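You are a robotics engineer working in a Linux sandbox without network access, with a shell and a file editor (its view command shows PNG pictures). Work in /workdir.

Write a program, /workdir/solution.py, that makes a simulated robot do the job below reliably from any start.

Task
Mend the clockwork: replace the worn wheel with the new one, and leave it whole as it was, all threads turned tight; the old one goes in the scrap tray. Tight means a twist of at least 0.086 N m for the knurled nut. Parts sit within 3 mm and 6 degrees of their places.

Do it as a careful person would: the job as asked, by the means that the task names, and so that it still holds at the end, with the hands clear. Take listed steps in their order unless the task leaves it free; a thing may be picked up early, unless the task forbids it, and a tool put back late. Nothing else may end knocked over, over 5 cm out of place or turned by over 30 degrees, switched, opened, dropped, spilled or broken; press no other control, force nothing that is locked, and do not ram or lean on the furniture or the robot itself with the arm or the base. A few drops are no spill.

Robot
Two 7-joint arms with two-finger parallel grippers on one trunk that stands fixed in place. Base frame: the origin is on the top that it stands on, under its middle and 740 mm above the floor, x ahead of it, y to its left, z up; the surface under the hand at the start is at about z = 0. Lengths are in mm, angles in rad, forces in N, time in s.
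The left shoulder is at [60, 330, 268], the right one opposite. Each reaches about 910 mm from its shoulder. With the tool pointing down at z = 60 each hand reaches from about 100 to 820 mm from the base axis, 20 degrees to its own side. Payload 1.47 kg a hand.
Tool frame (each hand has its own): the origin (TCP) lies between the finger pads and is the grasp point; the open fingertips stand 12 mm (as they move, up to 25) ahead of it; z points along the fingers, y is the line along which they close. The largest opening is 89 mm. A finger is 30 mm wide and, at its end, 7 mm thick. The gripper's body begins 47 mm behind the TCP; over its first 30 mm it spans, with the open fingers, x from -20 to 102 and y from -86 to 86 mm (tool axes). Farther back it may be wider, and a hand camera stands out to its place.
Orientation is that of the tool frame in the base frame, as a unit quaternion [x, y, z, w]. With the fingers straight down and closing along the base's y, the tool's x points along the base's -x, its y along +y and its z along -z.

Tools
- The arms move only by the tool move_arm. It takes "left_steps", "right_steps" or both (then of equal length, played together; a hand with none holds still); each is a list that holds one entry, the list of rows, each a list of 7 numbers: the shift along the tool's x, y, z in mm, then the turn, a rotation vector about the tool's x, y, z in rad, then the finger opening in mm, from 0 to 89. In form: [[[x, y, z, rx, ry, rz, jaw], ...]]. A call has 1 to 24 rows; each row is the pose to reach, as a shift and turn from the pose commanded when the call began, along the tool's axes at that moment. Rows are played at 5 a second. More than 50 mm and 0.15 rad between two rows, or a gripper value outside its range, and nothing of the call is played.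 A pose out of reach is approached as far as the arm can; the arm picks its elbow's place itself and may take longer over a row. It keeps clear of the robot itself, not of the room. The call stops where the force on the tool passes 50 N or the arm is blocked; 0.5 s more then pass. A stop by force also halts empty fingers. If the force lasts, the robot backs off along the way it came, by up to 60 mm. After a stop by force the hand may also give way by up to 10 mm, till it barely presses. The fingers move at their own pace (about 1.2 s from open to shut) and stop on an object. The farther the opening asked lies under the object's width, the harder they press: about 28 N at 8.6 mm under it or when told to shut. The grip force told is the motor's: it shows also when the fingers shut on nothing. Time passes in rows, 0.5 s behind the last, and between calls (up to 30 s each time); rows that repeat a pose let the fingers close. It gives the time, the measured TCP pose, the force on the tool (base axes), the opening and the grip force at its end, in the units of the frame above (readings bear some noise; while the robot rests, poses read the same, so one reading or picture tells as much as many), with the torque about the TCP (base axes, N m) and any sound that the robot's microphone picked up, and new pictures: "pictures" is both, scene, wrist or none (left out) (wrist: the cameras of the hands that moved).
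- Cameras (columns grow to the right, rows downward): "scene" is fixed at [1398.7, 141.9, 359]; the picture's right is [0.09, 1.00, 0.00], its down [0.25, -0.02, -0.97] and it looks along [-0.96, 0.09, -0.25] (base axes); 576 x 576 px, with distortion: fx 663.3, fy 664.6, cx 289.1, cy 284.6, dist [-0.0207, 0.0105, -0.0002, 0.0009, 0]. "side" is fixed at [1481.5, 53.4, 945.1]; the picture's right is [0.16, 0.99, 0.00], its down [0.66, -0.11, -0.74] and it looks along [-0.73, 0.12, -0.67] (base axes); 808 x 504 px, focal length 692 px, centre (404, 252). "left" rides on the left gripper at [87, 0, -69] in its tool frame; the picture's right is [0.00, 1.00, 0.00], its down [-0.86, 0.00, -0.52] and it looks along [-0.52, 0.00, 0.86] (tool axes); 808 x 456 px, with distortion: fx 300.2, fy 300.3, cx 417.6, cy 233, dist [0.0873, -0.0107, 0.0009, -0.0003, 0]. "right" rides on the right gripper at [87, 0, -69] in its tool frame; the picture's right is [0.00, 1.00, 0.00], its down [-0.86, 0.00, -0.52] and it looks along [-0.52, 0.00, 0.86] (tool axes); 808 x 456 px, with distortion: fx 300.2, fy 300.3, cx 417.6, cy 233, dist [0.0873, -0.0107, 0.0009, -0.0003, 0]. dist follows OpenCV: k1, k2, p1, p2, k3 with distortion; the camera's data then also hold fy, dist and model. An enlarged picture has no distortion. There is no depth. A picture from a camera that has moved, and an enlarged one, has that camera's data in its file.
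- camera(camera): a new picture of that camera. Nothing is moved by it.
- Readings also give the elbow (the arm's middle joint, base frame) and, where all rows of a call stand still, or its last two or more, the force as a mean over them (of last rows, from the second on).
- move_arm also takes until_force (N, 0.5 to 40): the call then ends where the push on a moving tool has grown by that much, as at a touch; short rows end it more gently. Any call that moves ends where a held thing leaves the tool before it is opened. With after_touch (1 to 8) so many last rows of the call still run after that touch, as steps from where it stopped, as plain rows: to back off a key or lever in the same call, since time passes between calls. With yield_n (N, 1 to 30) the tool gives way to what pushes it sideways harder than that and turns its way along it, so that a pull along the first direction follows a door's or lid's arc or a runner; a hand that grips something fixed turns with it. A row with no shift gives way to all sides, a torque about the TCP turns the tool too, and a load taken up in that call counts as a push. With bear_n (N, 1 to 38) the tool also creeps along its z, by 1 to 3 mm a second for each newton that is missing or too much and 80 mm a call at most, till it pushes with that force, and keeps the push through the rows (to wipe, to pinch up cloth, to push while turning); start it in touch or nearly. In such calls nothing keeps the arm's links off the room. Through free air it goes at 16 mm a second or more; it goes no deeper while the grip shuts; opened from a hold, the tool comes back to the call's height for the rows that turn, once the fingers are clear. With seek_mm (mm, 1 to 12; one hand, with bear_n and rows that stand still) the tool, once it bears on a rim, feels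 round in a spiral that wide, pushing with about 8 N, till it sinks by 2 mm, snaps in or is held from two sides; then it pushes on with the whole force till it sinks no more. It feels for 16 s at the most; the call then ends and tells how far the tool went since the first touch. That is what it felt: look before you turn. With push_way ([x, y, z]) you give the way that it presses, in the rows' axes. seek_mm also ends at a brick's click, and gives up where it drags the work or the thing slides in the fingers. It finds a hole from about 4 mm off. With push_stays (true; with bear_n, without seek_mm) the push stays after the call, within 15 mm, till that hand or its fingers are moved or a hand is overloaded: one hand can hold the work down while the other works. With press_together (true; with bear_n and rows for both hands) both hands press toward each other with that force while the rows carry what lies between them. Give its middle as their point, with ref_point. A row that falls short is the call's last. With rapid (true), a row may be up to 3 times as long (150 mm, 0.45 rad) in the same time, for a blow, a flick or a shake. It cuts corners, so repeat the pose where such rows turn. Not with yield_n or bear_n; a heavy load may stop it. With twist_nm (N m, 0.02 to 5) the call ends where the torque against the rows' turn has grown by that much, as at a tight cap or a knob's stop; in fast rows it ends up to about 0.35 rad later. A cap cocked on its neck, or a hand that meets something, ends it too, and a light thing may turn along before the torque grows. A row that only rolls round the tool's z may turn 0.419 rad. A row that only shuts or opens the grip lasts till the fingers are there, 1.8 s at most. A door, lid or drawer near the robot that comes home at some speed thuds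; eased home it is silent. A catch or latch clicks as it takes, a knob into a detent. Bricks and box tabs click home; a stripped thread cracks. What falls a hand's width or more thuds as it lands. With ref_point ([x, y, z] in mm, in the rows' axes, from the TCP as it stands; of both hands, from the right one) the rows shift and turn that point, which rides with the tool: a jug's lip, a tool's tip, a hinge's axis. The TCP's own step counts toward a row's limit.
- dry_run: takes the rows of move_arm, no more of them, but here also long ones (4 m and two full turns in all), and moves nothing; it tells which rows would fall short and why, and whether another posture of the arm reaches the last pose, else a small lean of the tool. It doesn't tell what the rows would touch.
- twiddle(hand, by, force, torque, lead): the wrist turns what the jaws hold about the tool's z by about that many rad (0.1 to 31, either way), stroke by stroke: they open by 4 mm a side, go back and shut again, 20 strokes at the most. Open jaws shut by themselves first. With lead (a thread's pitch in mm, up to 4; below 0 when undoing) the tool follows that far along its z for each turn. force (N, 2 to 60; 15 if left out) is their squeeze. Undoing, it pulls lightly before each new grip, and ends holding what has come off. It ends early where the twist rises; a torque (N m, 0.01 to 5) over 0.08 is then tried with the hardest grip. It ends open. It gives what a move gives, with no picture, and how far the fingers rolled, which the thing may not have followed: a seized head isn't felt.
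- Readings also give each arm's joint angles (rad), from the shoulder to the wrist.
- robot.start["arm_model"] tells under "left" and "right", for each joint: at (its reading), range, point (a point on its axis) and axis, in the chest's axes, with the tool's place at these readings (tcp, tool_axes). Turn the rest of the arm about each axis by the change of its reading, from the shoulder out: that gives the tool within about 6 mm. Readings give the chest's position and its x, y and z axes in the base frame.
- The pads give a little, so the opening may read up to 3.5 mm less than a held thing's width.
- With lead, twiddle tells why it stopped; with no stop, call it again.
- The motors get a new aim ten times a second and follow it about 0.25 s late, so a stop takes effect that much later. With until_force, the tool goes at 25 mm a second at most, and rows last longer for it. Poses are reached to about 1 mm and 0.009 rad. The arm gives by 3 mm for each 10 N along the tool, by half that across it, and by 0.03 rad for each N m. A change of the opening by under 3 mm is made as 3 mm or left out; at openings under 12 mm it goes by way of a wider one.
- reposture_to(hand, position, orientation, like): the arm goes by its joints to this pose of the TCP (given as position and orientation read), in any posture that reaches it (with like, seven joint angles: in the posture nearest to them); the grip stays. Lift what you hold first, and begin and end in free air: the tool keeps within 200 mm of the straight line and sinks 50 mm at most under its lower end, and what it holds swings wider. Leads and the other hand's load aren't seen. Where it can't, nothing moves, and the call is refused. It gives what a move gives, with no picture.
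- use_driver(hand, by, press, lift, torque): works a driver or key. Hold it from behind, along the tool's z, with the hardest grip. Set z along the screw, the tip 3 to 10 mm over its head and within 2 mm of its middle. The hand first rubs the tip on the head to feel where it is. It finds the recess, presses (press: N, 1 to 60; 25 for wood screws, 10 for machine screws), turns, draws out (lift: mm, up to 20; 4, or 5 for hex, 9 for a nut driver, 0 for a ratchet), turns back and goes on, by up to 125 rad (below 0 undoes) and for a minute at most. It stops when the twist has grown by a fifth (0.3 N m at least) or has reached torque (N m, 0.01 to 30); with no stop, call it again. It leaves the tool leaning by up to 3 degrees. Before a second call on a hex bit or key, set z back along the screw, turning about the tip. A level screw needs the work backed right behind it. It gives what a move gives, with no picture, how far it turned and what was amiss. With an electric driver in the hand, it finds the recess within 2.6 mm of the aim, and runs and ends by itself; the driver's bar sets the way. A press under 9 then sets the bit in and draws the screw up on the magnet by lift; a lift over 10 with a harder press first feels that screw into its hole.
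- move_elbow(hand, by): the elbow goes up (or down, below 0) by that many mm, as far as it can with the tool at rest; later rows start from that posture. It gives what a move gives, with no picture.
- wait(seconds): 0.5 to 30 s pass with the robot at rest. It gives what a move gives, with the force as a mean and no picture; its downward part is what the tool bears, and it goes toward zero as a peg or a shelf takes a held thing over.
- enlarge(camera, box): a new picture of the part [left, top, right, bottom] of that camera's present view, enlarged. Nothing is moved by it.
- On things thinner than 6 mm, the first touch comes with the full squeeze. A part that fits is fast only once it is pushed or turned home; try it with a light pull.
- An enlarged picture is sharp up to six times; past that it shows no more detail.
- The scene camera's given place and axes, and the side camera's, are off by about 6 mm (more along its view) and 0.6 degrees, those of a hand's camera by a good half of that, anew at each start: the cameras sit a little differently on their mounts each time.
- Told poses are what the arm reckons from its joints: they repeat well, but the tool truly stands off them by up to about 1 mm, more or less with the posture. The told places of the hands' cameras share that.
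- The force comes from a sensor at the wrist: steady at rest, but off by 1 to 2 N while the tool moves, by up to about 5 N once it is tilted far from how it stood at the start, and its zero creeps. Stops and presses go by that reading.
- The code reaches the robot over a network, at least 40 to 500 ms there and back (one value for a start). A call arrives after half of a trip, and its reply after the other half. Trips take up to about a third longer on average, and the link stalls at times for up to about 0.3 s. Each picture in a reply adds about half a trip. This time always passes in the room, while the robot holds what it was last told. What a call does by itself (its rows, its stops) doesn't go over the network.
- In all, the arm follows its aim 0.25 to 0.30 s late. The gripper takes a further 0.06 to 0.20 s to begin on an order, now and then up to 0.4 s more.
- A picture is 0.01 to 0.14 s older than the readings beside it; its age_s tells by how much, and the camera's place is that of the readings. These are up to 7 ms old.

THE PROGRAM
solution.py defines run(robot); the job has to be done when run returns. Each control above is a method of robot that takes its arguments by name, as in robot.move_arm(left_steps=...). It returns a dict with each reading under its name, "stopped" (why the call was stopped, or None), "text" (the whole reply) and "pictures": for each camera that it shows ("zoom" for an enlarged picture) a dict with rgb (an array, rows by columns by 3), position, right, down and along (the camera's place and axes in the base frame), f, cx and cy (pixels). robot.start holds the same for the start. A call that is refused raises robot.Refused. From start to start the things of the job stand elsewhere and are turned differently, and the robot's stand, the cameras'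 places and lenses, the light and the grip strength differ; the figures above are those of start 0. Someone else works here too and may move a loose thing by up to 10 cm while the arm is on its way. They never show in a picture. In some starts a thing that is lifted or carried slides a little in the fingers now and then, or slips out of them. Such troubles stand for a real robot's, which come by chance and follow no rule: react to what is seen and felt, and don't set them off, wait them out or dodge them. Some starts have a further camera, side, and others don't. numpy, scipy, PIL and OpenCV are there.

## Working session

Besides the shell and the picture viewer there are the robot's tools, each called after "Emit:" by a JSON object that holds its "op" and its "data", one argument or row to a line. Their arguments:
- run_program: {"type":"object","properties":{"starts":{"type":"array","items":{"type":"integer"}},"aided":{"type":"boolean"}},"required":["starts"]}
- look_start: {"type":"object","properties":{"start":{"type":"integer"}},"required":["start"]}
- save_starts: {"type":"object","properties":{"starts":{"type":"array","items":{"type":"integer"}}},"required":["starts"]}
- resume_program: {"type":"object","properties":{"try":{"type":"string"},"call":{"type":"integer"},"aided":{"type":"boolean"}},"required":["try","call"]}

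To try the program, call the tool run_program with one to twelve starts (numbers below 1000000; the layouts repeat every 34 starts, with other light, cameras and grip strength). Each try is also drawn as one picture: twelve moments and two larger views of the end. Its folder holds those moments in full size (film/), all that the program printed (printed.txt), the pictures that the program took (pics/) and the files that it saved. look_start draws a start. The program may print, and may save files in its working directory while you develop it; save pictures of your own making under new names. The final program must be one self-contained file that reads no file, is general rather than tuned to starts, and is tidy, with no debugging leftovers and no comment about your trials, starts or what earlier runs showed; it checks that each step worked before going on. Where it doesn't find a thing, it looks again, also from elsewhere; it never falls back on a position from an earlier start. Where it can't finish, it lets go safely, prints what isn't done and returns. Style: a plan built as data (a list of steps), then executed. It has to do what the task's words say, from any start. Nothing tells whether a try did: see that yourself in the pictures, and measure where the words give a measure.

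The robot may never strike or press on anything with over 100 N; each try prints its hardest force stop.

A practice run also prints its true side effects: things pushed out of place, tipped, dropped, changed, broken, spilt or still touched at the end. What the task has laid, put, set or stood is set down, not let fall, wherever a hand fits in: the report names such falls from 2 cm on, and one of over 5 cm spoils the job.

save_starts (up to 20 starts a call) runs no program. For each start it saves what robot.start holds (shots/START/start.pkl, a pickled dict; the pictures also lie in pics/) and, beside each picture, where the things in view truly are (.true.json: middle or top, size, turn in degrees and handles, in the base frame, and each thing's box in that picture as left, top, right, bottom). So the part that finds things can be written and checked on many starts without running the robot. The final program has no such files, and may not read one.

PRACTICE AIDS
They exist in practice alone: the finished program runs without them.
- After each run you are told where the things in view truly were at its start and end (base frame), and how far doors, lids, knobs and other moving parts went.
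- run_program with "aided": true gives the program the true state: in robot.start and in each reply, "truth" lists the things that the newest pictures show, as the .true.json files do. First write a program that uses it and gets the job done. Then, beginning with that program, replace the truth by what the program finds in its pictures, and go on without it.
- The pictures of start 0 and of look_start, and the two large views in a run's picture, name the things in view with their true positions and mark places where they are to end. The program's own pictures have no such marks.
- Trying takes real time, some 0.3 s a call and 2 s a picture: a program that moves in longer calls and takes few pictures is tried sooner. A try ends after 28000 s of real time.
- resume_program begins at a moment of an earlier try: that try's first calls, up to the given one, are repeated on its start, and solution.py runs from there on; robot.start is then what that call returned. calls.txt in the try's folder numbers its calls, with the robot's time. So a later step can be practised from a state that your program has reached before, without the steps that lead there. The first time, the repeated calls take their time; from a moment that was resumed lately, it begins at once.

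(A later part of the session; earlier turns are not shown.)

```bash
cd /workdir && sed -n 1,420p src/a_sight.py
```

```text
"""Mend the clockwork: swap its worn wheel for the new one, with the left hand.

Lengths are in mm and angles in degrees. Places on the work are given in the
clockwork's frame: u runs along its bridge, v across it and away from the free
side of the board, z up from the table.
"""
from dataclasses import dataclass, replace
from itertools import cycle, islice

import cv2
import numpy as np
from scipy.optimize import least_squares, minimize
from scipy.spatial.transform import Rotation

UP = np.array([0.0, 0.0, 1.0])

# The things on the table: half sizes and heights.
BOARD, BOARD_RIM, BOARD_TOP = np.array([220.0, 130.0]), 5.0, 12.0
BOARD_GREEN = np.array([76.0, 100.0, 80.0])
PLINTH = np.array([115.0, 50.0])
PLATE, PLATE_CORNER, PLATE_TOP = np.array([106.0, 40.0]), 12.0, 36.0
TRAY, TRAY_RIM, TRAY_FLOOR = np.array([55.0, 50.0]), 34.0, 4.0
JEWELS, JEWEL_TOP = np.array([-45.0, -15.0, 15.0, 45.0]), 90.5
LEAFLET_FOOT = 92.0  # the leaflet leans back from no nearer than this v
TALLEST = 62.0  # no loose thing stands higher
PITCH, COLLAR = 0.8, 8.0  # a nut's thread, and the radius of the collar that it stands on


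@dataclass(frozen=True)
class Kind:
    """The make of a part. It is handled by the middle of its top."""
    drums: tuple  # its round sections: radius, and the depths of both faces under the top
    seat: float  # height of its top in the clockwork
    entry: float  # height of the tip of the pin that it goes over
    width: float  # between the pads
    depth: float  # of its top beyond the TCP, when held
    rings: tuple = ()  # radii of the round edges on its top
    colour: str = 'brass'
    stretch: float = 0.0  # how far it runs on to both sides, if it is long
    turns: tuple = (0,)  # the ways that it may be set aside

    @property
    def height(self):
        return self.drums[-1][-1]

    @property
    def radius(self):
        return max(self.drums)[0]

    @property
    def half(self):
        return np.array([self.radius + self.stretch, self.radius])

    @property
    def waist(self):
        """Depth of the middle of its widest section."""
        return np.mean(max(self.drums)[1:])

    def outline(self, top, up):
        """Points round both edges of each section, with its top here and its axis this way."""
        across = np.linalg.svd(up[None])[2][1:]
        angles = np.radians(np.arange(0, 360, 15))
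        circle = np.c_[np.cos(angles), np.sin(angles)] @ across
        return np.array([[top - depth * up + radius * circle for depth in depths]
                         for radius, *depths in self.drums])


NUT = Kind(((12, 0, 12.5), (COLLAR, 12.5, 16)), 106, 97, 23.5, 12.5, (2.8,), 'grey')
WHEEL = Kind(((6.5, 0, 12), (22.5, 12, 16), (7.5, 16, 41)), 77, 84.5, 12.8, 14.5, (3.0, 6.1))
WORN = replace(WHEEL, colour='rust')
ESCAPE = Kind(((6.5, 0, 12), (18.5, 12, 16), (7.5, 16, 48)), 84, 84.5, 12.8, 14.5, (3.0, 6.1))
BRIDGE = Kind(((10, 0, 11),), 90, 97, 20, 18, stretch=94, turns=(0, -90))


@dataclass
class Pin:
    """A part's place in the clockwork, as (u, v). Both are measured anew when it is taken off."""
    seen: tuple  # where its top shows from above
    held: tuple = None  # where its top shows between the fingers


@dataclass
class Part:
    name: str
    kind: Kind
    pin: Pin
    state: str = 'seated'  # or 'held', 'loose', 'lost', 'scrapped'
    top: np.ndarray = None  # where it last stood when loose
    yaw: float = 0.0


@dataclass
class Hold:
    """A part between the fingers: its top and its axis in the tool's frame, and the opening."""
    part: Part
    top: np.ndarray
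    up: np.ndarray
    width: float

    def outline(self, axes):
        """Points round the part, from the TCP, with the tool turned this way."""
        kind = self.part.kind
        along = np.linspace(-kind.stretch, kind.stretch, int(kind.stretch / 10) + 1)[:, None] * axes[:, 0]
        return (kind.outline(axes @ self.top, axes @ self.up)[..., None, :] + along).reshape(-1, 3)


# ---------------------------------------------------------------- geometry

def turn_about(axis, degrees):
    return Rotation.from_rotvec(np.radians(degrees) * np.asarray(axis, float)).as_matrix()


def pointing_down(yaw):
    """The tool's axes with the fingers down and the camera's side towards yaw."""
    return turn_about(UP, yaw) @ np.diag([1.0, -1.0, -1.0])


def bearing(vector):
    return np.degrees(np.arctan2(vector[1], vector[0]))


def wrap(angle, period=360.0):
    return (angle + period / 2) % period - period / 2


def level_with(point, z):
    return np.array([point[0], point[1], z])


def apart(a, b):
    """The distance of two points, seen from above."""
    return float(np.hypot(a[0] - b[0], a[1] - b[1]))


class Frame:
    """A level frame on the table, its u axis along yaw."""

    def __init__(self, origin, yaw=0.0):
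        self.origin, self.yaw, self.axes = level_with(origin, 0.0), yaw, turn_about(UP, yaw)

    def at(self, u, v, z):
        return self.origin + np.stack(np.broadcast_arrays(u, v, z), -1) @ self.axes.T

    def of(self, points):
        return (points - self.origin) @ self.axes

    def beyond(self, points, half):
        """How far points lie outside a rectangle about the origin; below 0 inside."""
        return (np.abs(self.of(points)[..., :2]) - half).max(-1)


@dataclass
class Block:
    """The room that a thing takes, from the table up."""
    frame: Frame
    half: np.ndarray
    top: float

    def under(self, points, margin):
        return self.frame.beyond(points, self.half) < margin

    def covers(self, points):
        return self.under(points, 3) & (points[..., 2] < self.top + 3)

    def in_line(self, eye, points):
        """Which of the lines from the eye through these points meet the block."""
        start, corner = self.frame.of(eye), np.r_[self.half, self.top] + 3
        rays = self.frame.of(points) - start + 1e-9
        near, far = np.sort([(corner * side - start) / rays for side in ((-1, -1, 0), 1)], axis=0)
        return np.maximum(near.max(-1), 0) < far.min(-1)


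@dataclass
class Rest:
    """How a loose part rests: the middle of its widest section, and the way that its top faces."""
    kind: Kind
    waist: np.ndarray
    heading: float
    rise: float  # 90 when it stands upright

    @property
    def up(self):
        return turn_about(UP, self.heading) @ turn_about((0, -1, 0), self.rise)[:, 0]

    @property
    def top(self):
        return self.waist + self.kind.waist * self.up


def hand_shape(opening):
    """Points on the fingertips, knuckles, body and wrist, in the tool's frame."""
    boxes = [((-20, 102), (-86, 86), (-47, -47)), ((-55, -35), (-16, 16), (-117, -80)),
             ((-40, -40), (-45, 45), (-200, -77)), ((-45, -45), (-120, 120), (-290, -200))]
    for side in (-1, 1):
        boxes += [((-15, 15), side * (opening / 2 + np.array([0, 12])), (25, 25)),
                  ((-15, 15), side * (opening / 2 + np.array([12, 30])), (-15, -15))]
    grids = [np.meshgrid(*[np.linspace(*ends, int(np.ptp(ends) / 8) + 1) for ends in box]) for box in boxes]
    return np.vstack([np.reshape(grid, (3, -1)).T for grid in grids])


# ------------------------------------------------------------------- sight

class View:
    """A picture with its camera, corrected for the camera's mount and colour cast."""

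    def __init__(self, picture, mount=np.zeros(6), gains=np.ones(3)):
        self.picture = picture
        self.rgb = (picture['rgb'] * gains).astype(np.float32)
        self.lens = np.array([[picture['f'], 0, picture['cx']],
                              [0, picture.get('fy', picture['f']), picture['cy']], [0, 0, 1.0]])
        self.dist = np.array(picture.get('dist', np.zeros(5)), float)
        self.remount(mount)

    def remount(self, mount):
        told = np.column_stack([self.picture[axis] for axis in ('right', 'down', 'along')])
        self.eye = self.picture['position'] + told @ mount[:3]
        self.axes = told @ Rotation.from_rotvec(mount[3:]).as_matrix()
        return self

    def pixels(self, points):
        local = (points - self.eye) @ self.axes
        x, y = np.moveaxis(local[..., :2] / np.maximum(local[..., 2:], 1e-3), -1, 0)
        x, y = np.clip(x, -1.6, 1.6), np.clip(y, -1.2, 1.2)
        k1, k2, p1, p2, k3 = self.dist
        rr = x * x + y * y
        gain = 1 + rr * (k1 + rr * (k2 + rr * k3))
        bent = np.stack([x * gain + 2 * p1 * x * y + p2 * (rr + 2 * x * x),
                         y * gain + 2 * p2 * x * y + p1 * (rr + 2 * y * y)], -1)
        return bent * np.diag(self.lens)[:2] + self.lens[:2, 2]

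    def on_plane(self, pixels, z):
        flat = cv2.undistortPoints(np.reshape(pixels, (-1, 1, 2)).astype(float), self.lens, self.dist)
        rays = np.c_[flat.reshape(-1, 2), np.ones(len(flat))] @ self.axes.T
        return self.eye + rays * ((z - self.eye[2]) / rays[:, 2:])

    def taken_by(self, blocks, points):
        """At which of these points the picture may show one of the blocks instead."""
        return np.any([block.in_line(self.eye, points) for block in blocks], axis=0)

    def sample(self, points):
        where = self.pixels(points).astype(np.float32)
        return Colours(cv2.remap(self.rgb, where[..., 0], where[..., 1], cv2.INTER_LINEAR))


@dataclass
class Sighting:
    top: np.ndarray
    yaw: float
    eye: np.ndarray

    @property
    def slant(self):
        """The step along the line of sight that rises by a millimetre."""
        return (self.eye - self.top) / (self.eye[2] - self.top[2])


class Colours:
    """What the pixels of a picture are made of, going by their hue."""

    def __init__(self, rgb):
        self.rgb = rgb
        red, green, blue = np.moveaxis(cv2.GaussianBlur(rgb, (0, 0), 0.8), -1, 0)
        total = red + green + blue + 20
        self.seen = rgb.sum(-1) > 0
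        self.light = (red + green + blue) / 3
        self.yellowness = (red + green - 2 * blue) / total
        self.redness = (red - green) / total
        self.purpleness = (red + blue - 2 * green) / total
        self.green = (self.redness < -0.025) & (self.purpleness < -0.075)
        self.crimson = self.purpleness > 0.13
        self.brass = (self.yellowness > 0.43) & (self.purpleness < 0.03)
        self.rust = (self.yellowness > 0.28) & (self.redness > 0.14) & (self.purpleness < 0.12)
        self.glare = green > 225
        self.wood = (np.abs(self.yellowness - 0.32) < 0.11) & (np.abs(self.redness - 0.08) < 0.07)
        self.grey = self.seen & (np.abs(self.yellowness) < 0.13) & (np.abs(self.purpleness) < 0.06)


class Chart:
    """A picture redrawn from above, as if all that it shows lay at the height z."""

    def __init__(self, view, frame, z, half, res):
        self.frame, self.res = frame, res
        u, v = np.meshgrid(*[np.arange(-int(h / res), int(h / res) + 1) * res for h in half])
        self.points = frame.at(u, v, float(z))
        self.colours = view.sample(self.points)

    def grid(self, radius):
        steps = np.arange(-int(radius / self.res) - 1, int(radius / self.res) + 2) * self.res
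        return np.meshgrid(steps, steps)

    def match(self, values, kernel):
        return cv2.filter2D(values.astype(np.float32), -1, kernel.astype(np.float32),
                            borderType=cv2.BORDER_CONSTANT)

    def peak(self, score):
        row, column = np.unravel_index(score.argmax(), score.shape)
        near = np.s_[max(row - 3, 0):row + 4, max(column - 3, 0):column + 4]
        weight = np.maximum(score[near] - score.max() + 0.15 * abs(score.max()), 0) + 1e-9
        return (self.points[near] * weight[..., None]).sum((0, 1)) / weight.sum(), float(score.max())

    def find_box(self, evidence, half, band, turns):
        """The rectangle with most evidence just inside its outline and least just outside."""
        u, v = self.grid(np.hypot(*(half + band)))
        grid, found = np.dstack([u, v, 0 * u]), []
        for turn in turns:
            beyond = Frame((0, 0), turn).beyond(grid, half)
            kernel = -np.sign(beyond) * (np.abs(beyond) < band)
            centre, score = self.peak(self.match(evidence, kernel / np.abs(kernel).sum()))
            found.append((Frame(centre, self.frame.yaw + turn), score))
        return max(found, key=lambda box: box[1])


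def green_points(view):
    """Points of the table's reach, at the board's height, that are seen as green."""
    chart = Chart(view, Frame((550, 150)), BOARD_TOP, (500, 550), 2.0)
    green = cv2.morphologyEx(chart.colours.green.astype(np.uint8), cv2.MORPH_OPEN, np.ones((5, 5)))
    return chart.points[green > 0]


def find_board(view):
    points = green_points(view)
    if len(points) < 5000:
        return None
    centre, size, turn = cv2.minAreaRect(points[:, :2].astype(np.float32))
    if size[0] < size[1]:
        size, turn = size[::-1], turn + 90
    fits = np.abs(np.array(size) / 2 - (BOARD - BOARD_RIM)).max() < 12
    return Frame(centre, turn) if fits else None


def board_gains(view):
    """The colour gains that give the board its known green."""
    gains = BOARD_GREEN / np.median(view.sample(green_points(view)[::20, None]).rgb[:, 0], axis=0)
    return gains / gains.mean()


def find_plate(view, board):
    """The clockwork's frame, roughly, from its brass plate anywhere on the board."""
    chart = Chart(view, board, PLATE_TOP, BOARD + 80, 2.0)
    evidence = chart.colours.brass * 1.0 - chart.colours.grey
    plate, score = chart.find_box(evidence, PLATE, 5, np.arange(-45, 45, 1.5))
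    if score < 0.25:
        return None
    return plate if plate.of(board.origin)[1] < 0 else Frame(plate.origin, plate.yaw + 180)


def plate_outline():
    """Points along the plate's rounded outline, and the way out at each."""
    straight = PLATE - PLATE_CORNER
    corners = straight * [[1, 1], [-1, 1], [-1, -1], [1, -1]]
    cores, turns = [], []
    for side, corner in enumerate(corners):
        count = 90 if side % 2 == 0 else 55
        cores += [corner] * 18 + list(np.linspace(corner, corners[(side + 1) % 4], count))
        turns += list(90 * side + np.linspace(0, 90, 18)) + [90 * side + 90] * count
    normal = np.c_[np.cos(np.radians(turns)), np.sin(np.radians(turns))]
    return cores + PLATE_CORNER * normal, normal


def fit_plate(view, clock):
    """The clockwork's frame, exactly, from the plate's edges near where they should be."""
    outline, normal = plate_outline()
    offsets = np.arange(-9, 9.01, 0.2)
    for reach in (6.0, 2.0):
        probes = outline[:, None] + offsets[:, None] * normal[:, None]
        colours = view.sample(clock.at(probes[..., 0], probes[..., 1], PLATE_TOP))
        warmth = colours.rgb[..., 0] - colours.rgb[..., 2]
        found = []
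        for index, (line, yellow) in enumerate(zip(warmth, colours.yellowness)):
            edge = (yellow[:-24] > 0.38) & (np.abs(yellow[24:]) < 0.15) & colours.seen[index, 24:]
            edge &= np.abs(offsets[12:-12]) < reach
            if edge.any():
                at = int(np.median(np.flatnonzero(edge)))
                part = line[at:at + 25]
                brass = np.clip((part - part[-4:].mean()) / max(part[:4].mean() - part[-4:].mean(), 1), 0, 1)
                found.append((index, offsets[at] + 0.2 * (brass.sum() - 0.5)))
        if len(found) < 40:
            return None
        index, offset = np.array(found).T
        at, way = outline[index.astype(int)], normal[index.astype(int)]
        model = np.c_[way, (at[:, 0] * way[:, 1] - at[:, 1] * way[:, 0]) / 100]
        fit = least_squares(lambda x: model @ x - offset, np.zeros(3), loss='cauchy', f_scale=0.4)
        clock = Frame(clock.at(fit.x[0], fit.x[1], 0.0), clock.yaw + np.degrees(fit.x[2] / 100))
    agreeing = model[np.abs(fit.fun) < 0.7]
    return clock if np.linalg.eigvalsh(agreeing.T @ agreeing).min() > 6 else None


def find_tray(view, near, reach):
    chart = Chart(view, Frame(near), TRAY_RIM, (reach + 80, reach + 80), 2.5)
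    colours = chart.colours
    tray, score = chart.find_box(colours.crimson * 1.0 - (colours.green | colours.wood), TRAY, 16, range(0, 180, 5))
    return tray if score > 0.35 else None


def find_jewels(view, near, yaw, reach):
    """The pixels of the bridge's jewels and their places along it; an inner one may be hidden."""
    crimson = Colours(view.rgb).crimson.astype(np.uint8)
    dots = []
    for contour in cv2.findContours(crimson, cv2.RETR_EXTERNAL, cv2.CHAIN_APPROX_NONE)[0]:
        hull = cv2.convexHull(contour)
        centre, radius = cv2.minEnclosingCircle(view.on_plane(hull, near[2])[:, :2].astype(np.float32))
        moments = cv2.moments(hull)
        if 1.2 < radius < 5.5 and moments['m00'] >= 1 and apart(centre, near) < reach + JEWELS[-1]:
            dots.append((moments['m10'] / moments['m00'], moments['m01'] / moments['m00']))
    if len(dots) < 3:
        return None
    points = view.on_plane(np.array(dots), near[2])
    for first in points:
        for last in points:
            if abs(apart(first, last) - np.ptp(JEWELS)) < 12 and abs(wrap(bearing(last - first) - yaw)) <= 90:
                gaps = np.linalg.norm(np.linspace(first, last, 4)[:, None] - points, axis=2)
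                shown = gaps.min(1) < 2.5
                if shown.sum() >= 3:
                    return np.array(dots)[gaps.argmin(1)][shown], JEWELS[shown]
    return None


def find_rings(view, near, radii, reach):
    """The centre of concentric level edges of these radii, and how well they show (up to 1)."""
    chart = Chart(view, Frame(near), near[2], (reach + max(radii) + 1,) * 2, 0.2)
```

Emit:
{"op": "run_program", "data": {
  "starts": [221,222,223,224,225,226,227,228,229,230,231,232]
}}

```text
start 221: the program ran to its end; ended at 902 s after 416 calls; force stops 0; side effects: none; picture: runs/030_start221/film.png
truly, at the start (base frame, mm): barrel wheel middle [502.0, 283.0, 50.0], turned 45.0 degrees; six spoke wheel middle [527.0, 308.0, 53.0], turned 45.0 degrees; escape wheel middle [572.0, 353.0, 60.0], turned 45.0 degrees; new wheel middle [459.0, 163.0, 33.0], turned 26.0 degrees; movement bridge middle [534.0, 315.0, 85.0], turned 45.0 degrees; knurled nut middle [469.0, 250.0, 98.0], turned 45.0 degrees; knurled nut middle [599.0, 380.0, 98.0], turned 45.0 degrees; worn wheel middle [551.0, 332.0, 57.0], turned 45.0 degrees; scrap tray top [660.0, 265.0, 16.0], turned 48.0 degrees; clock leaflet middle [355.0, 472.0, 133.0], turned 52.0 degrees; clockwork middle [534.0, 315.0, 55.0], turned 45.0 degrees; green project board middle [576.0, 272.0, 16.0], turned 45.0 degrees; scrap tray middle [660.0, 265.0, 23.0], turned 48.0 degrees
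truly, at the end (base frame, mm): barrel wheel middle [502.0, 283.0, 50.0], turned 45.0 degrees; six spoke wheel middle [527.0, 308.0, 53.0], turned 45.0 degrees; escape wheel middle [572.0, 353.0, 60.0], turned 46.0 degrees; new wheel middle [551.0, 331.0, 57.0], turned 26.0 degrees; movement bridge middle [534.0, 315.0, 84.0], turned 45.0 degrees; knurled nut middle [469.0, 250.0, 98.0], turned 76.0 degrees; knurled nut middle [599.0, 380.0, 98.0], turned 75.0 degrees; worn wheel middle [650.0, 266.0, 37.0], turned 0.0 degrees; scrap tray top [660.0, 265.0, 16.0], turned 48.0 degrees; scrap tray middle [660.0, 265.0, 23.0], turned 48.0 degrees; clockwork middle [534.0, 315.0, 55.0], turned 45.0 degrees; green project board middle [576.0, 272.0, 16.0], turned 45.0 degrees; clock leaflet middle [355.0, 472.0, 133.0], turned 52.0 degrees
refit the bridge: the fingers met something on their way to the bridge
refit the bridge: the bridge does not stand where it stood
The clockwork is mended.

start 222: the program ran to its end; ended at 1020 s after 461 calls; force stops 0; side effects: none; picture: runs/030_start222/film.png
truly, at the start (base frame, mm): barrel wheel middle [573.0, 212.0, 50.0], turned 45.0 degrees; six spoke wheel middle [598.0, 238.0, 53.0], turned 45.0 degrees; escape wheel middle [643.0, 282.0, 60.0], turned 45.0 degrees; new wheel middle [521.0, -13.0, 21.0], turned -152.0 degrees; movement bridge middle [605.0, 244.0, 85.0], turned 45.0 degrees; knurled nut middle [540.0, 179.0, 98.0], turned 45.0 degrees; knurled nut middle [670.0, 309.0, 98.0], turned 45.0 degrees; worn wheel middle [622.0, 261.0, 57.0], turned 45.0 degrees; scrap tray top [803.0, 258.0, 16.0], turned 45.0 degrees; clock leaflet middle [483.0, 484.0, 133.0], turned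 58.0 degrees; clockwork middle [605.0, 244.0, 55.0], turned 45.0 degrees
truly, at the end (base frame, mm): barrel wheel middle [573.0, 212.0, 50.0], turned 45.0 degrees; six spoke wheel middle [598.0, 238.0, 53.0], turned 45.0 degrees; escape wheel middle [642.0, 282.0, 60.0], turned -36.0 degrees; new wheel middle [622.0, 261.0, 57.0], turned -152.0 degrees; movement bridge middle [605.0, 244.0, 84.0], turned 45.0 degrees; knurled nut middle [540.0, 179.0, 98.0], turned 76.0 degrees; knurled nut middle [669.0, 309.0, 98.0], turned 75.0 degrees; worn wheel middle [788.0, 257.0, 32.0], turned 9.0 degrees; scrap tray top [803.0, 258.0, 16.0], turned 45.0 degrees; clockwork middle [605.0, 244.0, 55.0], turned 45.0 degrees; green project board middle [647.0, 201.0, 16.0], turned 45.0 degrees; scrap tray middle [803.0, 258.0, 23.0], turned 45.0 degrees; clock leaflet middle [483.0, 486.0, 133.0], turned 58.0 degrees
refit the escape wheel: the fingers missed the escape wheel
refit the escape wheel: the escape wheel does not stand where it stood
The clockwork is mended.

start 223: the program ran to its end; ended at 913 s after 430 calls; force stops 0; side effects: none; picture: runs/030_start223/film.png
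truly, at the start (base frame, mm): barrel wheel middle [537.0, 247.0, 50.0], turned 45.0 degrees; six spoke wheel middle [563.0, 273.0, 53.0], turned 45.0 degrees; escape wheel middle [607.0, 317.0, 60.0], turned 45.0 degrees; new wheel middle [498.0, 8.0, 21.0], turned -157.0 degrees; movement bridge middle [569.0, 279.0, 85.0], turned 45.0 degrees; knurled nut middle [504.0, 214.0, 98.0], turned 45.0 degrees; knurled nut middle [634.0, 344.0, 98.0], turned 45.0 degrees; worn wheel middle [586.0, 296.0, 57.0], turned 45.0 degrees; scrap tray top [767.0, 293.0, 16.0], turned 45.0 degrees; clock leaflet middle [447.0, 503.0, 133.0], turned 54.0 degrees; clockwork middle [569.0, 279.0, 55.0], turned 45.0 degrees; green project board middle [612.0, 237.0, 16.0], turned 45.0 degrees
truly, at the end (base frame, mm): barrel wheel middle [537.0, 247.0, 50.0], turned 45.0 degrees; six spoke wheel middle [563.0, 273.0, 53.0], turned 45.0 degrees; escape wheel middle [607.0, 317.0, 60.0], turned 45.0 degrees; new wheel middle [586.0, 296.0, 57.0], turned -157.0 degrees; movement bridge middle [569.0, 279.0, 84.0], turned 45.0 degrees; knurled nut middle [504.0, 214.0, 98.0], turned 76.0 degrees; knurled nut middle [634.0, 344.0, 98.0], turned 79.0 degrees; worn wheel middle [761.0, 291.0, 37.0], turned -6.0 degrees; scrap tray top [767.0, 293.0, 16.0], turned 45.0 degrees; clockwork middle [569.0, 279.0, 55.0], turned 45.0 degrees; green project board middle [612.0, 237.0, 16.0], turned 45.0 degrees; scrap tray middle [767.0, 293.0, 23.0], turned 45.0 degrees; clock leaflet middle [447.0, 503.0, 133.0], turned 54.0 degrees
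fit the new wheel: the new wheel has slid between the fingers
screw the far nut tight: the far nut has slid between the fingers
The clockwork is mended.

start 224: the program ran to its end; ended at 786 s after 386 calls; force stops 0; side effects: none; picture: runs/030_start224/film.png
truly, at the start (base frame, mm): barrel wheel middle [502.0, 212.0, 50.0], turned 45.0 degrees; six spoke wheel middle [528.0, 238.0, 53.0], turned 45.0 degrees; escape wheel middle [572.0, 282.0, 60.0], turned 45.0 degrees; new wheel middle [409.0, 120.0, 33.0], turned 57.0 degrees; movement bridge middle [534.0, 244.0, 85.0], turned 45.0 degrees; knurled nut middle [469.0, 179.0, 98.0], turned 45.0 degrees; knurled nut middle [599.0, 309.0, 98.0], turned 45.0 degrees; worn wheel middle [551.0, 261.0, 57.0], turned 45.0 degrees; scrap tray top [732.0, 258.0, 16.0], turned 45.0 degrees; clock leaflet middle [360.0, 467.0, 133.0], turned 58.0 degrees; clockwork middle [534.0, 244.0, 55.0], turned 45.0 degrees; green project board middle [576.0, 202.0, 16.0], turned 45.0 degrees; scrap tray middle [732.0, 258.0, 23.0], turned 45.0 degrees
truly, at the end (base frame, mm): barrel wheel middle [502.0, 212.0, 50.0], turned 45.0 degrees; six spoke wheel middle [527.0, 238.0, 53.0], turned 45.0 degrees; escape wheel middle [572.0, 282.0, 60.0], turned 46.0 degrees; new wheel middle [551.0, 261.0, 57.0], turned 58.0 degrees; movement bridge middle [534.0, 243.0, 84.0], turned 45.0 degrees; knurled nut middle [469.0, 179.0, 98.0], turned 78.0 degrees; knurled nut middle [599.0, 309.0, 98.0], turned 75.0 degrees; worn wheel middle [721.0, 258.0, 37.0], turned 0.0 degrees; scrap tray top [732.0, 258.0, 16.0], turned 45.0 degrees; clockwork middle [534.0, 244.0, 55.0], turned 45.0 degrees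; green project board middle [576.0, 201.0, 16.0], turned 45.0 degrees; scrap tray middle [732.0, 258.0, 23.0], turned 45.0 degrees; clock leaflet middle [360.0, 467.0, 133.0], turned 58.0 degrees
The clockwork is mended.

start 225: the program ran to its end; ended at 1007 s after 429 calls; force stops 0; side effects: none; picture: runs/030_start225/film.png
truly, at the start (base frame, mm): barrel wheel middle [502.0, 283.0, 50.0], turned 45.0 degrees; six spoke wheel middle [527.0, 308.0, 53.0], turned 45.0 degrees; escape wheel middle [572.0, 353.0, 60.0], turned 45.0 degrees; new wheel middle [441.0, 132.0, 33.0], turned 148.0 degrees; movement bridge middle [534.0, 315.0, 85.0], turned 45.0 degrees; knurled nut middle [469.0, 250.0, 98.0], turned 45.0 degrees; knurled nut middle [599.0, 380.0, 98.0], turned 45.0 degrees; worn wheel middle [551.0, 332.0, 57.0], turned 45.0 degrees; scrap tray top [732.0, 329.0, 16.0], turned 45.0 degrees; clock leaflet middle [381.0, 468.0, 133.0], turned 46.0 degrees; clockwork middle [534.0, 315.0, 55.0], turned 45.0 degrees; green project board middle [576.0, 272.0, 16.0], turned 45.0 degrees; scrap tray middle [732.0, 329.0, 23.0], turned 45.0 degrees
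truly, at the end (base frame, mm): barrel wheel middle [502.0, 283.0, 50.0], turned 45.0 degrees; six spoke wheel middle [527.0, 309.0, 53.0], turned 45.0 degrees; escape wheel middle [571.0, 353.0, 60.0], turned 45.0 degrees; new wheel middle [550.0, 332.0, 57.0], turned 148.0 degrees; movement bridge middle [534.0, 315.0, 84.0], turned 45.0 degrees; knurled nut middle [469.0, 249.0, 98.0], turned 81.0 degrees; knurled nut middle [598.0, 380.0, 98.0], turned 75.0 degrees; worn wheel middle [722.0, 328.0, 37.0], turned 0.0 degrees; scrap tray top [732.0, 329.0, 16.0], turned 45.0 degrees; clockwork middle [533.0, 315.0, 55.0], turned 45.0 degrees; green project board middle [577.0, 272.0, 16.0], turned 45.0 degrees; scrap tray middle [732.0, 329.0, 23.0], turned 45.0 degrees; clock leaflet middle [381.0, 468.0, 133.0], turned 46.0 degrees
screw the near nut tight: the near nut does not stand where it stood
The clockwork is mended.

start 226: the program ran to its end; ended at 1049 s after 526 calls; force stops 0; side effects: none; picture: runs/030_start226/film.png
truly, at the start (base frame, mm): barrel wheel middle [431.0, 212.0, 50.0], turned 45.0 degrees; six spoke wheel middle [457.0, 238.0, 53.0], turned 45.0 degrees; escape wheel middle [501.0, 282.0, 60.0], turned 45.0 degrees; new wheel middle [368.0, 110.0, 33.0], turned 173.0 degrees; movement bridge middle [463.0, 244.0, 85.0], turned 45.0 degrees; knurled nut middle [398.0, 179.0, 98.0], turned 45.0 degrees; knurled nut middle [528.0, 309.0, 98.0], turned 45.0 degrees; worn wheel middle [480.0, 261.0, 57.0], turned 45.0 degrees; scrap tray top [661.0, 258.0, 16.0], turned 45.0 degrees; clock leaflet middle [330.0, 376.0, 133.0], turned 45.0 degrees; clockwork middle [463.0, 244.0, 55.0], turned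 45.0 degrees
truly, at the end (base frame, mm): barrel wheel middle [431.0, 212.0, 50.0], turned 45.0 degrees; six spoke wheel middle [457.0, 238.0, 53.0], turned 45.0 degrees; escape wheel middle [501.0, 282.0, 60.0], turned 44.0 degrees; new wheel middle [480.0, 261.0, 57.0], turned -97.0 degrees; movement bridge middle [464.0, 244.0, 84.0], turned 45.0 degrees; knurled nut middle [398.0, 179.0, 98.0], turned 78.0 degrees; knurled nut middle [528.0, 309.0, 98.0], turned 77.0 degrees; worn wheel middle [651.0, 257.0, 37.0], turned 0.0 degrees; scrap tray top [661.0, 258.0, 16.0], turned 45.0 degrees; clockwork middle [463.0, 244.0, 55.0], turned 45.0 degrees; green project board middle [506.0, 201.0, 16.0], turned 45.0 degrees; scrap tray middle [661.0, 258.0, 23.0], turned 45.0 degrees; clock leaflet middle [363.0, 430.0, 133.0], turned 41.0 degrees
fit the new wheel: the new wheel does not stand where it stood
fit the new wheel: the left hand did not get where it was sent (stopped in row 11 (left hand): the arm was blocked (upper arm on something outside); the commanded pose is now the measured one)
fit the new wheel: the new wheel does not stand where it stood
fit the new wheel: the left hand did not get where it was sent (stopped in row 11 (left hand): the arm was blocked (upper arm on something outside); the commanded pose is now the measured one)
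fit the new wheel: the new wheel does not stand where it stood
The clockwork is mended.

start 227: the program ran to its end; ended at 908 s after 400 calls; force stops 0; side effects: none; picture: runs/030_start227/film.png
truly, at the start (base frame, mm): barrel wheel middle [502.0, 212.0, 50.0], turned 45.0 degrees; six spoke wheel middle [528.0, 238.0, 53.0], turned 45.0 degrees; escape wheel middle [572.0, 282.0, 60.0], turned 45.0 degrees; new wheel middle [587.0, 68.0, 33.0], turned -127.0 degrees; movement bridge middle [534.0, 244.0, 85.0], turned 45.0 degrees; knurled nut middle [469.0, 179.0, 98.0], turned 45.0 degrees; knurled nut middle [599.0, 309.0, 98.0], turned 45.0 degrees; worn wheel middle [551.0, 261.0, 57.0], turned 45.0 degrees; scrap tray top [732.0, 258.0, 16.0], turned 45.0 degrees; clock leaflet middle [308.0, 328.0, 133.0], turned 40.0 degrees; clockwork middle [534.0, 244.0, 55.0], turned 45.0 degrees
truly, at the end (base frame, mm): barrel wheel middle [502.0, 212.0, 50.0], turned 45.0 degrees; six spoke wheel middle [528.0, 237.0, 53.0], turned 45.0 degrees; escape wheel middle [572.0, 281.0, 60.0], turned 42.0 degrees; new wheel middle [551.0, 260.0, 57.0], turned -127.0 degrees; movement bridge middle [535.0, 244.0, 84.0], turned 45.0 degrees; knurled nut middle [469.0, 178.0, 98.0], turned 80.0 degrees; knurled nut middle [599.0, 309.0, 98.0], turned 78.0 degrees; worn wheel middle [721.0, 258.0, 37.0], turned -3.0 degrees; scrap tray top [732.0, 258.0, 16.0], turned 45.0 degrees; clockwork middle [534.0, 243.0, 55.0], turned 45.0 degrees; green project board middle [576.0, 201.0, 16.0], turned 45.0 degrees; scrap tray middle [732.0, 258.0, 23.0], turned 45.0 degrees; clock leaflet middle [339.0, 332.0, 133.0], turned 41.0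 degrees
The clockwork is mended.

start 228: the program ran to its end; ended at 795 s after 406 calls; force stops 0; side effects: none; picture: runs/030_start228/film.png
truly, at the start (base frame, mm): barrel wheel middle [502.0, 283.0, 50.0], turned 45.0 degrees; six spoke wheel middle [527.0, 308.0, 53.0], turned 45.0 degrees; escape wheel middle [572.0, 353.0, 60.0], turned 45.0 degrees; new wheel middle [474.0, 140.0, 33.0], turned 109.0 degrees; movement bridge middle [534.0, 315.0, 85.0], turned 45.0 degrees; knurled nut middle [469.0, 250.0, 98.0], turned 45.0 degrees; knurled nut middle [599.0, 380.0, 98.0], turned 45.0 degrees; worn wheel middle [551.0, 332.0, 57.0], turned 45.0 degrees; scrap tray top [732.0, 329.0, 16.0], turned 45.0 degrees; clock leaflet middle [336.0, 496.0, 133.0], turned 36.0 degrees; clockwork middle [534.0, 315.0, 55.0], turned 45.0 degrees; green project board middle [576.0, 272.0, 16.0], turned 45.0 degrees
truly, at the end (base frame, mm): barrel wheel middle [502.0, 283.0, 50.0], turned 45.0 degrees; six spoke wheel middle [527.0, 308.0, 53.0], turned 45.0 degrees; escape wheel middle [572.0, 352.0, 60.0], turned 45.0 degrees; new wheel middle [551.0, 332.0, 57.0], turned -159.0 degrees; movement bridge middle [534.0, 315.0, 84.0], turned 45.0 degrees; knurled nut middle [468.0, 250.0, 98.0], turned 77.0 degrees; knurled nut middle [599.0, 380.0, 98.0], turned 78.0 degrees; worn wheel middle [721.0, 327.0, 37.0], turned 0.0 degrees; scrap tray top [732.0, 329.0, 16.0], turned 45.0 degrees; clockwork middle [534.0, 315.0, 55.0], turned 45.0 degrees; green project board middle [576.0, 272.0, 16.0], turned 45.0 degrees; scrap tray middle [732.0, 329.0, 23.0], turned 45.0 degrees; clock leaflet middle [336.0, 496.0, 133.0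], turned 36.0 degrees
screw the far nut tight: the far nut has slid between the fingers
The clockwork is mended.

start 229: the program ran to its end; ended at 896 s after 409 calls; force stops 0; side effects: none; picture: runs/030_start229/film.png
truly, at the start (base frame, mm): barrel wheel middle [573.0, 212.0, 50.0], turned 45.0 degrees; six spoke wheel middle [598.0, 238.0, 53.0], turned 45.0 degrees; escape wheel middle [643.0, 282.0, 60.0], turned 45.0 degrees; new wheel middle [504.0, 77.0, 33.0], turned 14.0 degrees; movement bridge middle [605.0, 244.0, 85.0], turned 45.0 degrees; knurled nut middle [540.0, 179.0, 98.0], turned 45.0 degrees; knurled nut middle [670.0, 309.0, 98.0], turned 45.0 degrees; worn wheel middle [622.0, 261.0, 57.0], turned 45.0 degrees; scrap tray top [739.0, 179.0, 16.0], turned 175.0 degrees; clock leaflet middle [386.0, 383.0, 133.0], turned 38.0 degrees; clockwork middle [605.0, 244.0, 55.0], turned 45.0 degrees; green project board middle [647.0, 202.0, 16.0], turned 45.0 degrees
truly, at the end (base frame, mm): barrel wheel middle [573.0, 212.0, 50.0], turned 45.0 degrees; six spoke wheel middle [598.0, 237.0, 53.0], turned 45.0 degrees; escape wheel middle [643.0, 282.0, 60.0], turned 45.0 degrees; new wheel middle [621.0, 260.0, 57.0], turned 14.0 degrees; movement bridge middle [604.0, 243.0, 84.0], turned 45.0 degrees; knurled nut middle [540.0, 178.0, 98.0], turned 80.0 degrees; knurled nut middle [670.0, 309.0, 98.0], turned 77.0 degrees; worn wheel middle [734.0, 178.0, 37.0], turned -1.0 degrees; scrap tray top [739.0, 179.0, 16.0], turned 175.0 degrees; scrap tray middle [739.0, 179.0, 23.0], turned 175.0 degrees; clockwork middle [605.0, 244.0, 55.0], turned 45.0 degrees; green project board middle [647.0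, 201.0, 16.0], turned 45.0 degrees; clock leaflet middle [386.0, 383.0, 133.0], turned 38.0 degrees
The clockwork is mended.

start 230: the program ran to its end; ended at 808 s after 411 calls; force stops 0; side effects: none; picture: runs/030_start230/film.png
truly, at the start (base frame, mm): barrel wheel middle [431.0, 212.0, 50.0], turned 45.0 degrees; six spoke wheel middle [457.0, 238.0, 53.0], turned 45.0 degrees; escape wheel middle [501.0, 282.0, 60.0], turned 45.0 degrees; new wheel middle [371.0, 31.0, 33.0], turned -81.0 degrees; movement bridge middle [463.0, 244.0, 85.0], turned 45.0 degrees; knurled nut middle [398.0, 179.0, 98.0], turned 45.0 degrees; knurled nut middle [528.0, 309.0, 98.0], turned 45.0 degrees; worn wheel middle [480.0, 261.0, 57.0], turned 45.0 degrees; scrap tray top [661.0, 258.0, 16.0], turned 45.0 degrees; clock leaflet middle [343.0, 498.0, 133.0], turned 26.0 degrees; clockwork middle [463.0, 244.0, 55.0], turned 45.0 degrees; green project board middle [506.0, 202.0, 16.0], turned 45.0 degrees
truly, at the end (base frame, mm): barrel wheel middle [431.0, 212.0, 50.0], turned 45.0 degrees; six spoke wheel middle [457.0, 237.0, 53.0], turned 45.0 degrees; escape wheel middle [502.0, 282.0, 60.0], turned 45.0 degrees; new wheel middle [480.0, 260.0, 57.0], turned -81.0 degrees; movement bridge middle [463.0, 244.0, 84.0], turned 45.0 degrees; knurled nut middle [398.0, 179.0, 98.0], turned 77.0 degrees; knurled nut middle [528.0, 309.0, 98.0], turned 75.0 degrees; worn wheel middle [650.0, 257.0, 37.0], turned 0.0 degrees; scrap tray top [661.0, 258.0, 16.0], turned 45.0 degrees; clockwork middle [463.0, 244.0, 55.0], turned 45.0 degrees; green project board middle [506.0, 202.0, 16.0], turned 45.0 degrees; scrap tray middle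 [661.0, 258.0, 23.0], turned 45.0 degrees; clock leaflet middle [343.0, 498.0, 133.0], turned 26.0 degrees
fit the new wheel: the new wheel does not stand where it stood
The clockwork is mended.

start 231: the program ran to its end; ended at 909 s after 425 calls; force stops 0; side effects: none; picture: runs/030_start231/film.png
truly, at the start (base frame, mm): barrel wheel middle [502.0, 212.0, 50.0], turned 45.0 degrees; six spoke wheel middle [528.0, 238.0, 53.0], turned 45.0 degrees; escape wheel middle [572.0, 282.0, 60.0], turned 45.0 degrees; new wheel middle [436.0, 83.0, 33.0], turned 33.0 degrees; movement bridge middle [534.0, 244.0, 85.0], turned 45.0 degrees; knurled nut middle [469.0, 179.0, 98.0], turned 45.0 degrees; knurled nut middle [599.0, 309.0, 98.0], turned 45.0 degrees; worn wheel middle [551.0, 261.0, 57.0], turned 45.0 degrees; scrap tray top [732.0, 258.0, 16.0], turned 45.0 degrees; clock leaflet middle [370.0, 462.0, 133.0], turned 48.0 degrees; green project board middle [576.0, 202.0, 16.0], turned 45.0 degrees; clockwork middle [534.0, 244.0, 55.0], turned 45.0 degrees; scrap tray middle [732.0, 258.0, 23.0], turned 45.0 degrees
truly, at the end (base frame, mm): barrel wheel middle [502.0, 212.0, 50.0], turned 45.0 degrees; six spoke wheel middle [527.0, 238.0, 53.0], turned 45.0 degrees; escape wheel middle [572.0, 283.0, 60.0], turned 45.0 degrees; new wheel middle [551.0, 261.0, 57.0], turned 131.0 degrees; movement bridge middle [534.0, 245.0, 84.0], turned 45.0 degrees; knurled nut middle [469.0, 179.0, 98.0], turned 79.0 degrees; knurled nut middle [599.0, 310.0, 98.0], turned 82.0 degrees; worn wheel middle [720.0, 259.0, 37.0], turned 0.0 degrees; scrap tray top [732.0, 258.0, 16.0], turned 45.0 degrees; clockwork middle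 [534.0, 244.0, 55.0], turned 45.0 degrees; green project board middle [576.0, 201.0, 16.0], turned 45.0 degrees; scrap tray middle [732.0, 258.0, 23.0], turned 45.0 degrees; clock leaflet middle [370.0, 462.0, 133.0], turned 48.0 degrees
fit the new wheel: it slipped out of the fingers
The clockwork is mended.

start 232: the program ran to its end; ended at 844 s after 445 calls; force stops 0; side effects: none; picture: runs/030_start232/film.png
truly, at the start (base frame, mm): barrel wheel middle [431.0, 283.0, 50.0], turned 45.0 degrees; six spoke wheel middle [457.0, 308.0, 53.0], turned 45.0 degrees; escape wheel middle [501.0, 353.0, 60.0], turned 45.0 degrees; new wheel middle [407.0, 68.0, 33.0], turned -66.0 degrees; movement bridge middle [463.0, 315.0, 85.0], turned 45.0 degrees; knurled nut middle [398.0, 250.0, 98.0], turned 45.0 degrees; knurled nut middle [528.0, 380.0, 98.0], turned 45.0 degrees; worn wheel middle [480.0, 332.0, 57.0], turned 45.0 degrees; scrap tray top [661.0, 329.0, 16.0], turned 45.0 degrees; clock leaflet middle [335.0, 576.0, 133.0], turned 39.0 degrees; clockwork middle [463.0, 315.0, 55.0], turned 45.0 degrees; green project board middle [506.0, 272.0, 16.0], turned 45.0 degrees; scrap tray middle [661.0, 329.0, 23.0], turned 45.0 degrees
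truly, at the end (base frame, mm): barrel wheel middle [431.0, 283.0, 50.0], turned 45.0 degrees; six spoke wheel middle [457.0, 308.0, 53.0], turned 45.0 degrees; escape wheel middle [502.0, 353.0, 60.0], turned 44.0 degrees; new wheel middle [480.0, 331.0, 57.0], turned -67.0 degrees; movement bridge middle [464.0, 315.0, 84.0], turned 45.0 degrees; knurled nut middle [398.0, 250.0, 98.0], turned 77.0 degrees; knurled nut middle [528.0, 380.0, 98.0], turned 76.0 degrees; worn wheel middle [651.0, 328.0, 37.0], turned 2.0 degrees; scrap tray top [661.0, 329.0, 16.0], turned 45.0 degrees; clockwork middle [463.0, 315.0, 55.0], turned 45.0 degrees; green project board middle [506.0, 272.0, 16.0], turned 45.0 degrees; scrap tray middle [661.0, 329.0, 23.0], turned 45.0 degrees; clock leaflet middle [335.0, 576.0, 133.0], turned 39.0 degrees
put the worn wheel in the scrap tray: it slipped out of the fingers
fit the new wheel: the new wheel does not stand where it stood
screw the far nut tight: the far nut has slid between the fingers
The clockwork is mended.
```

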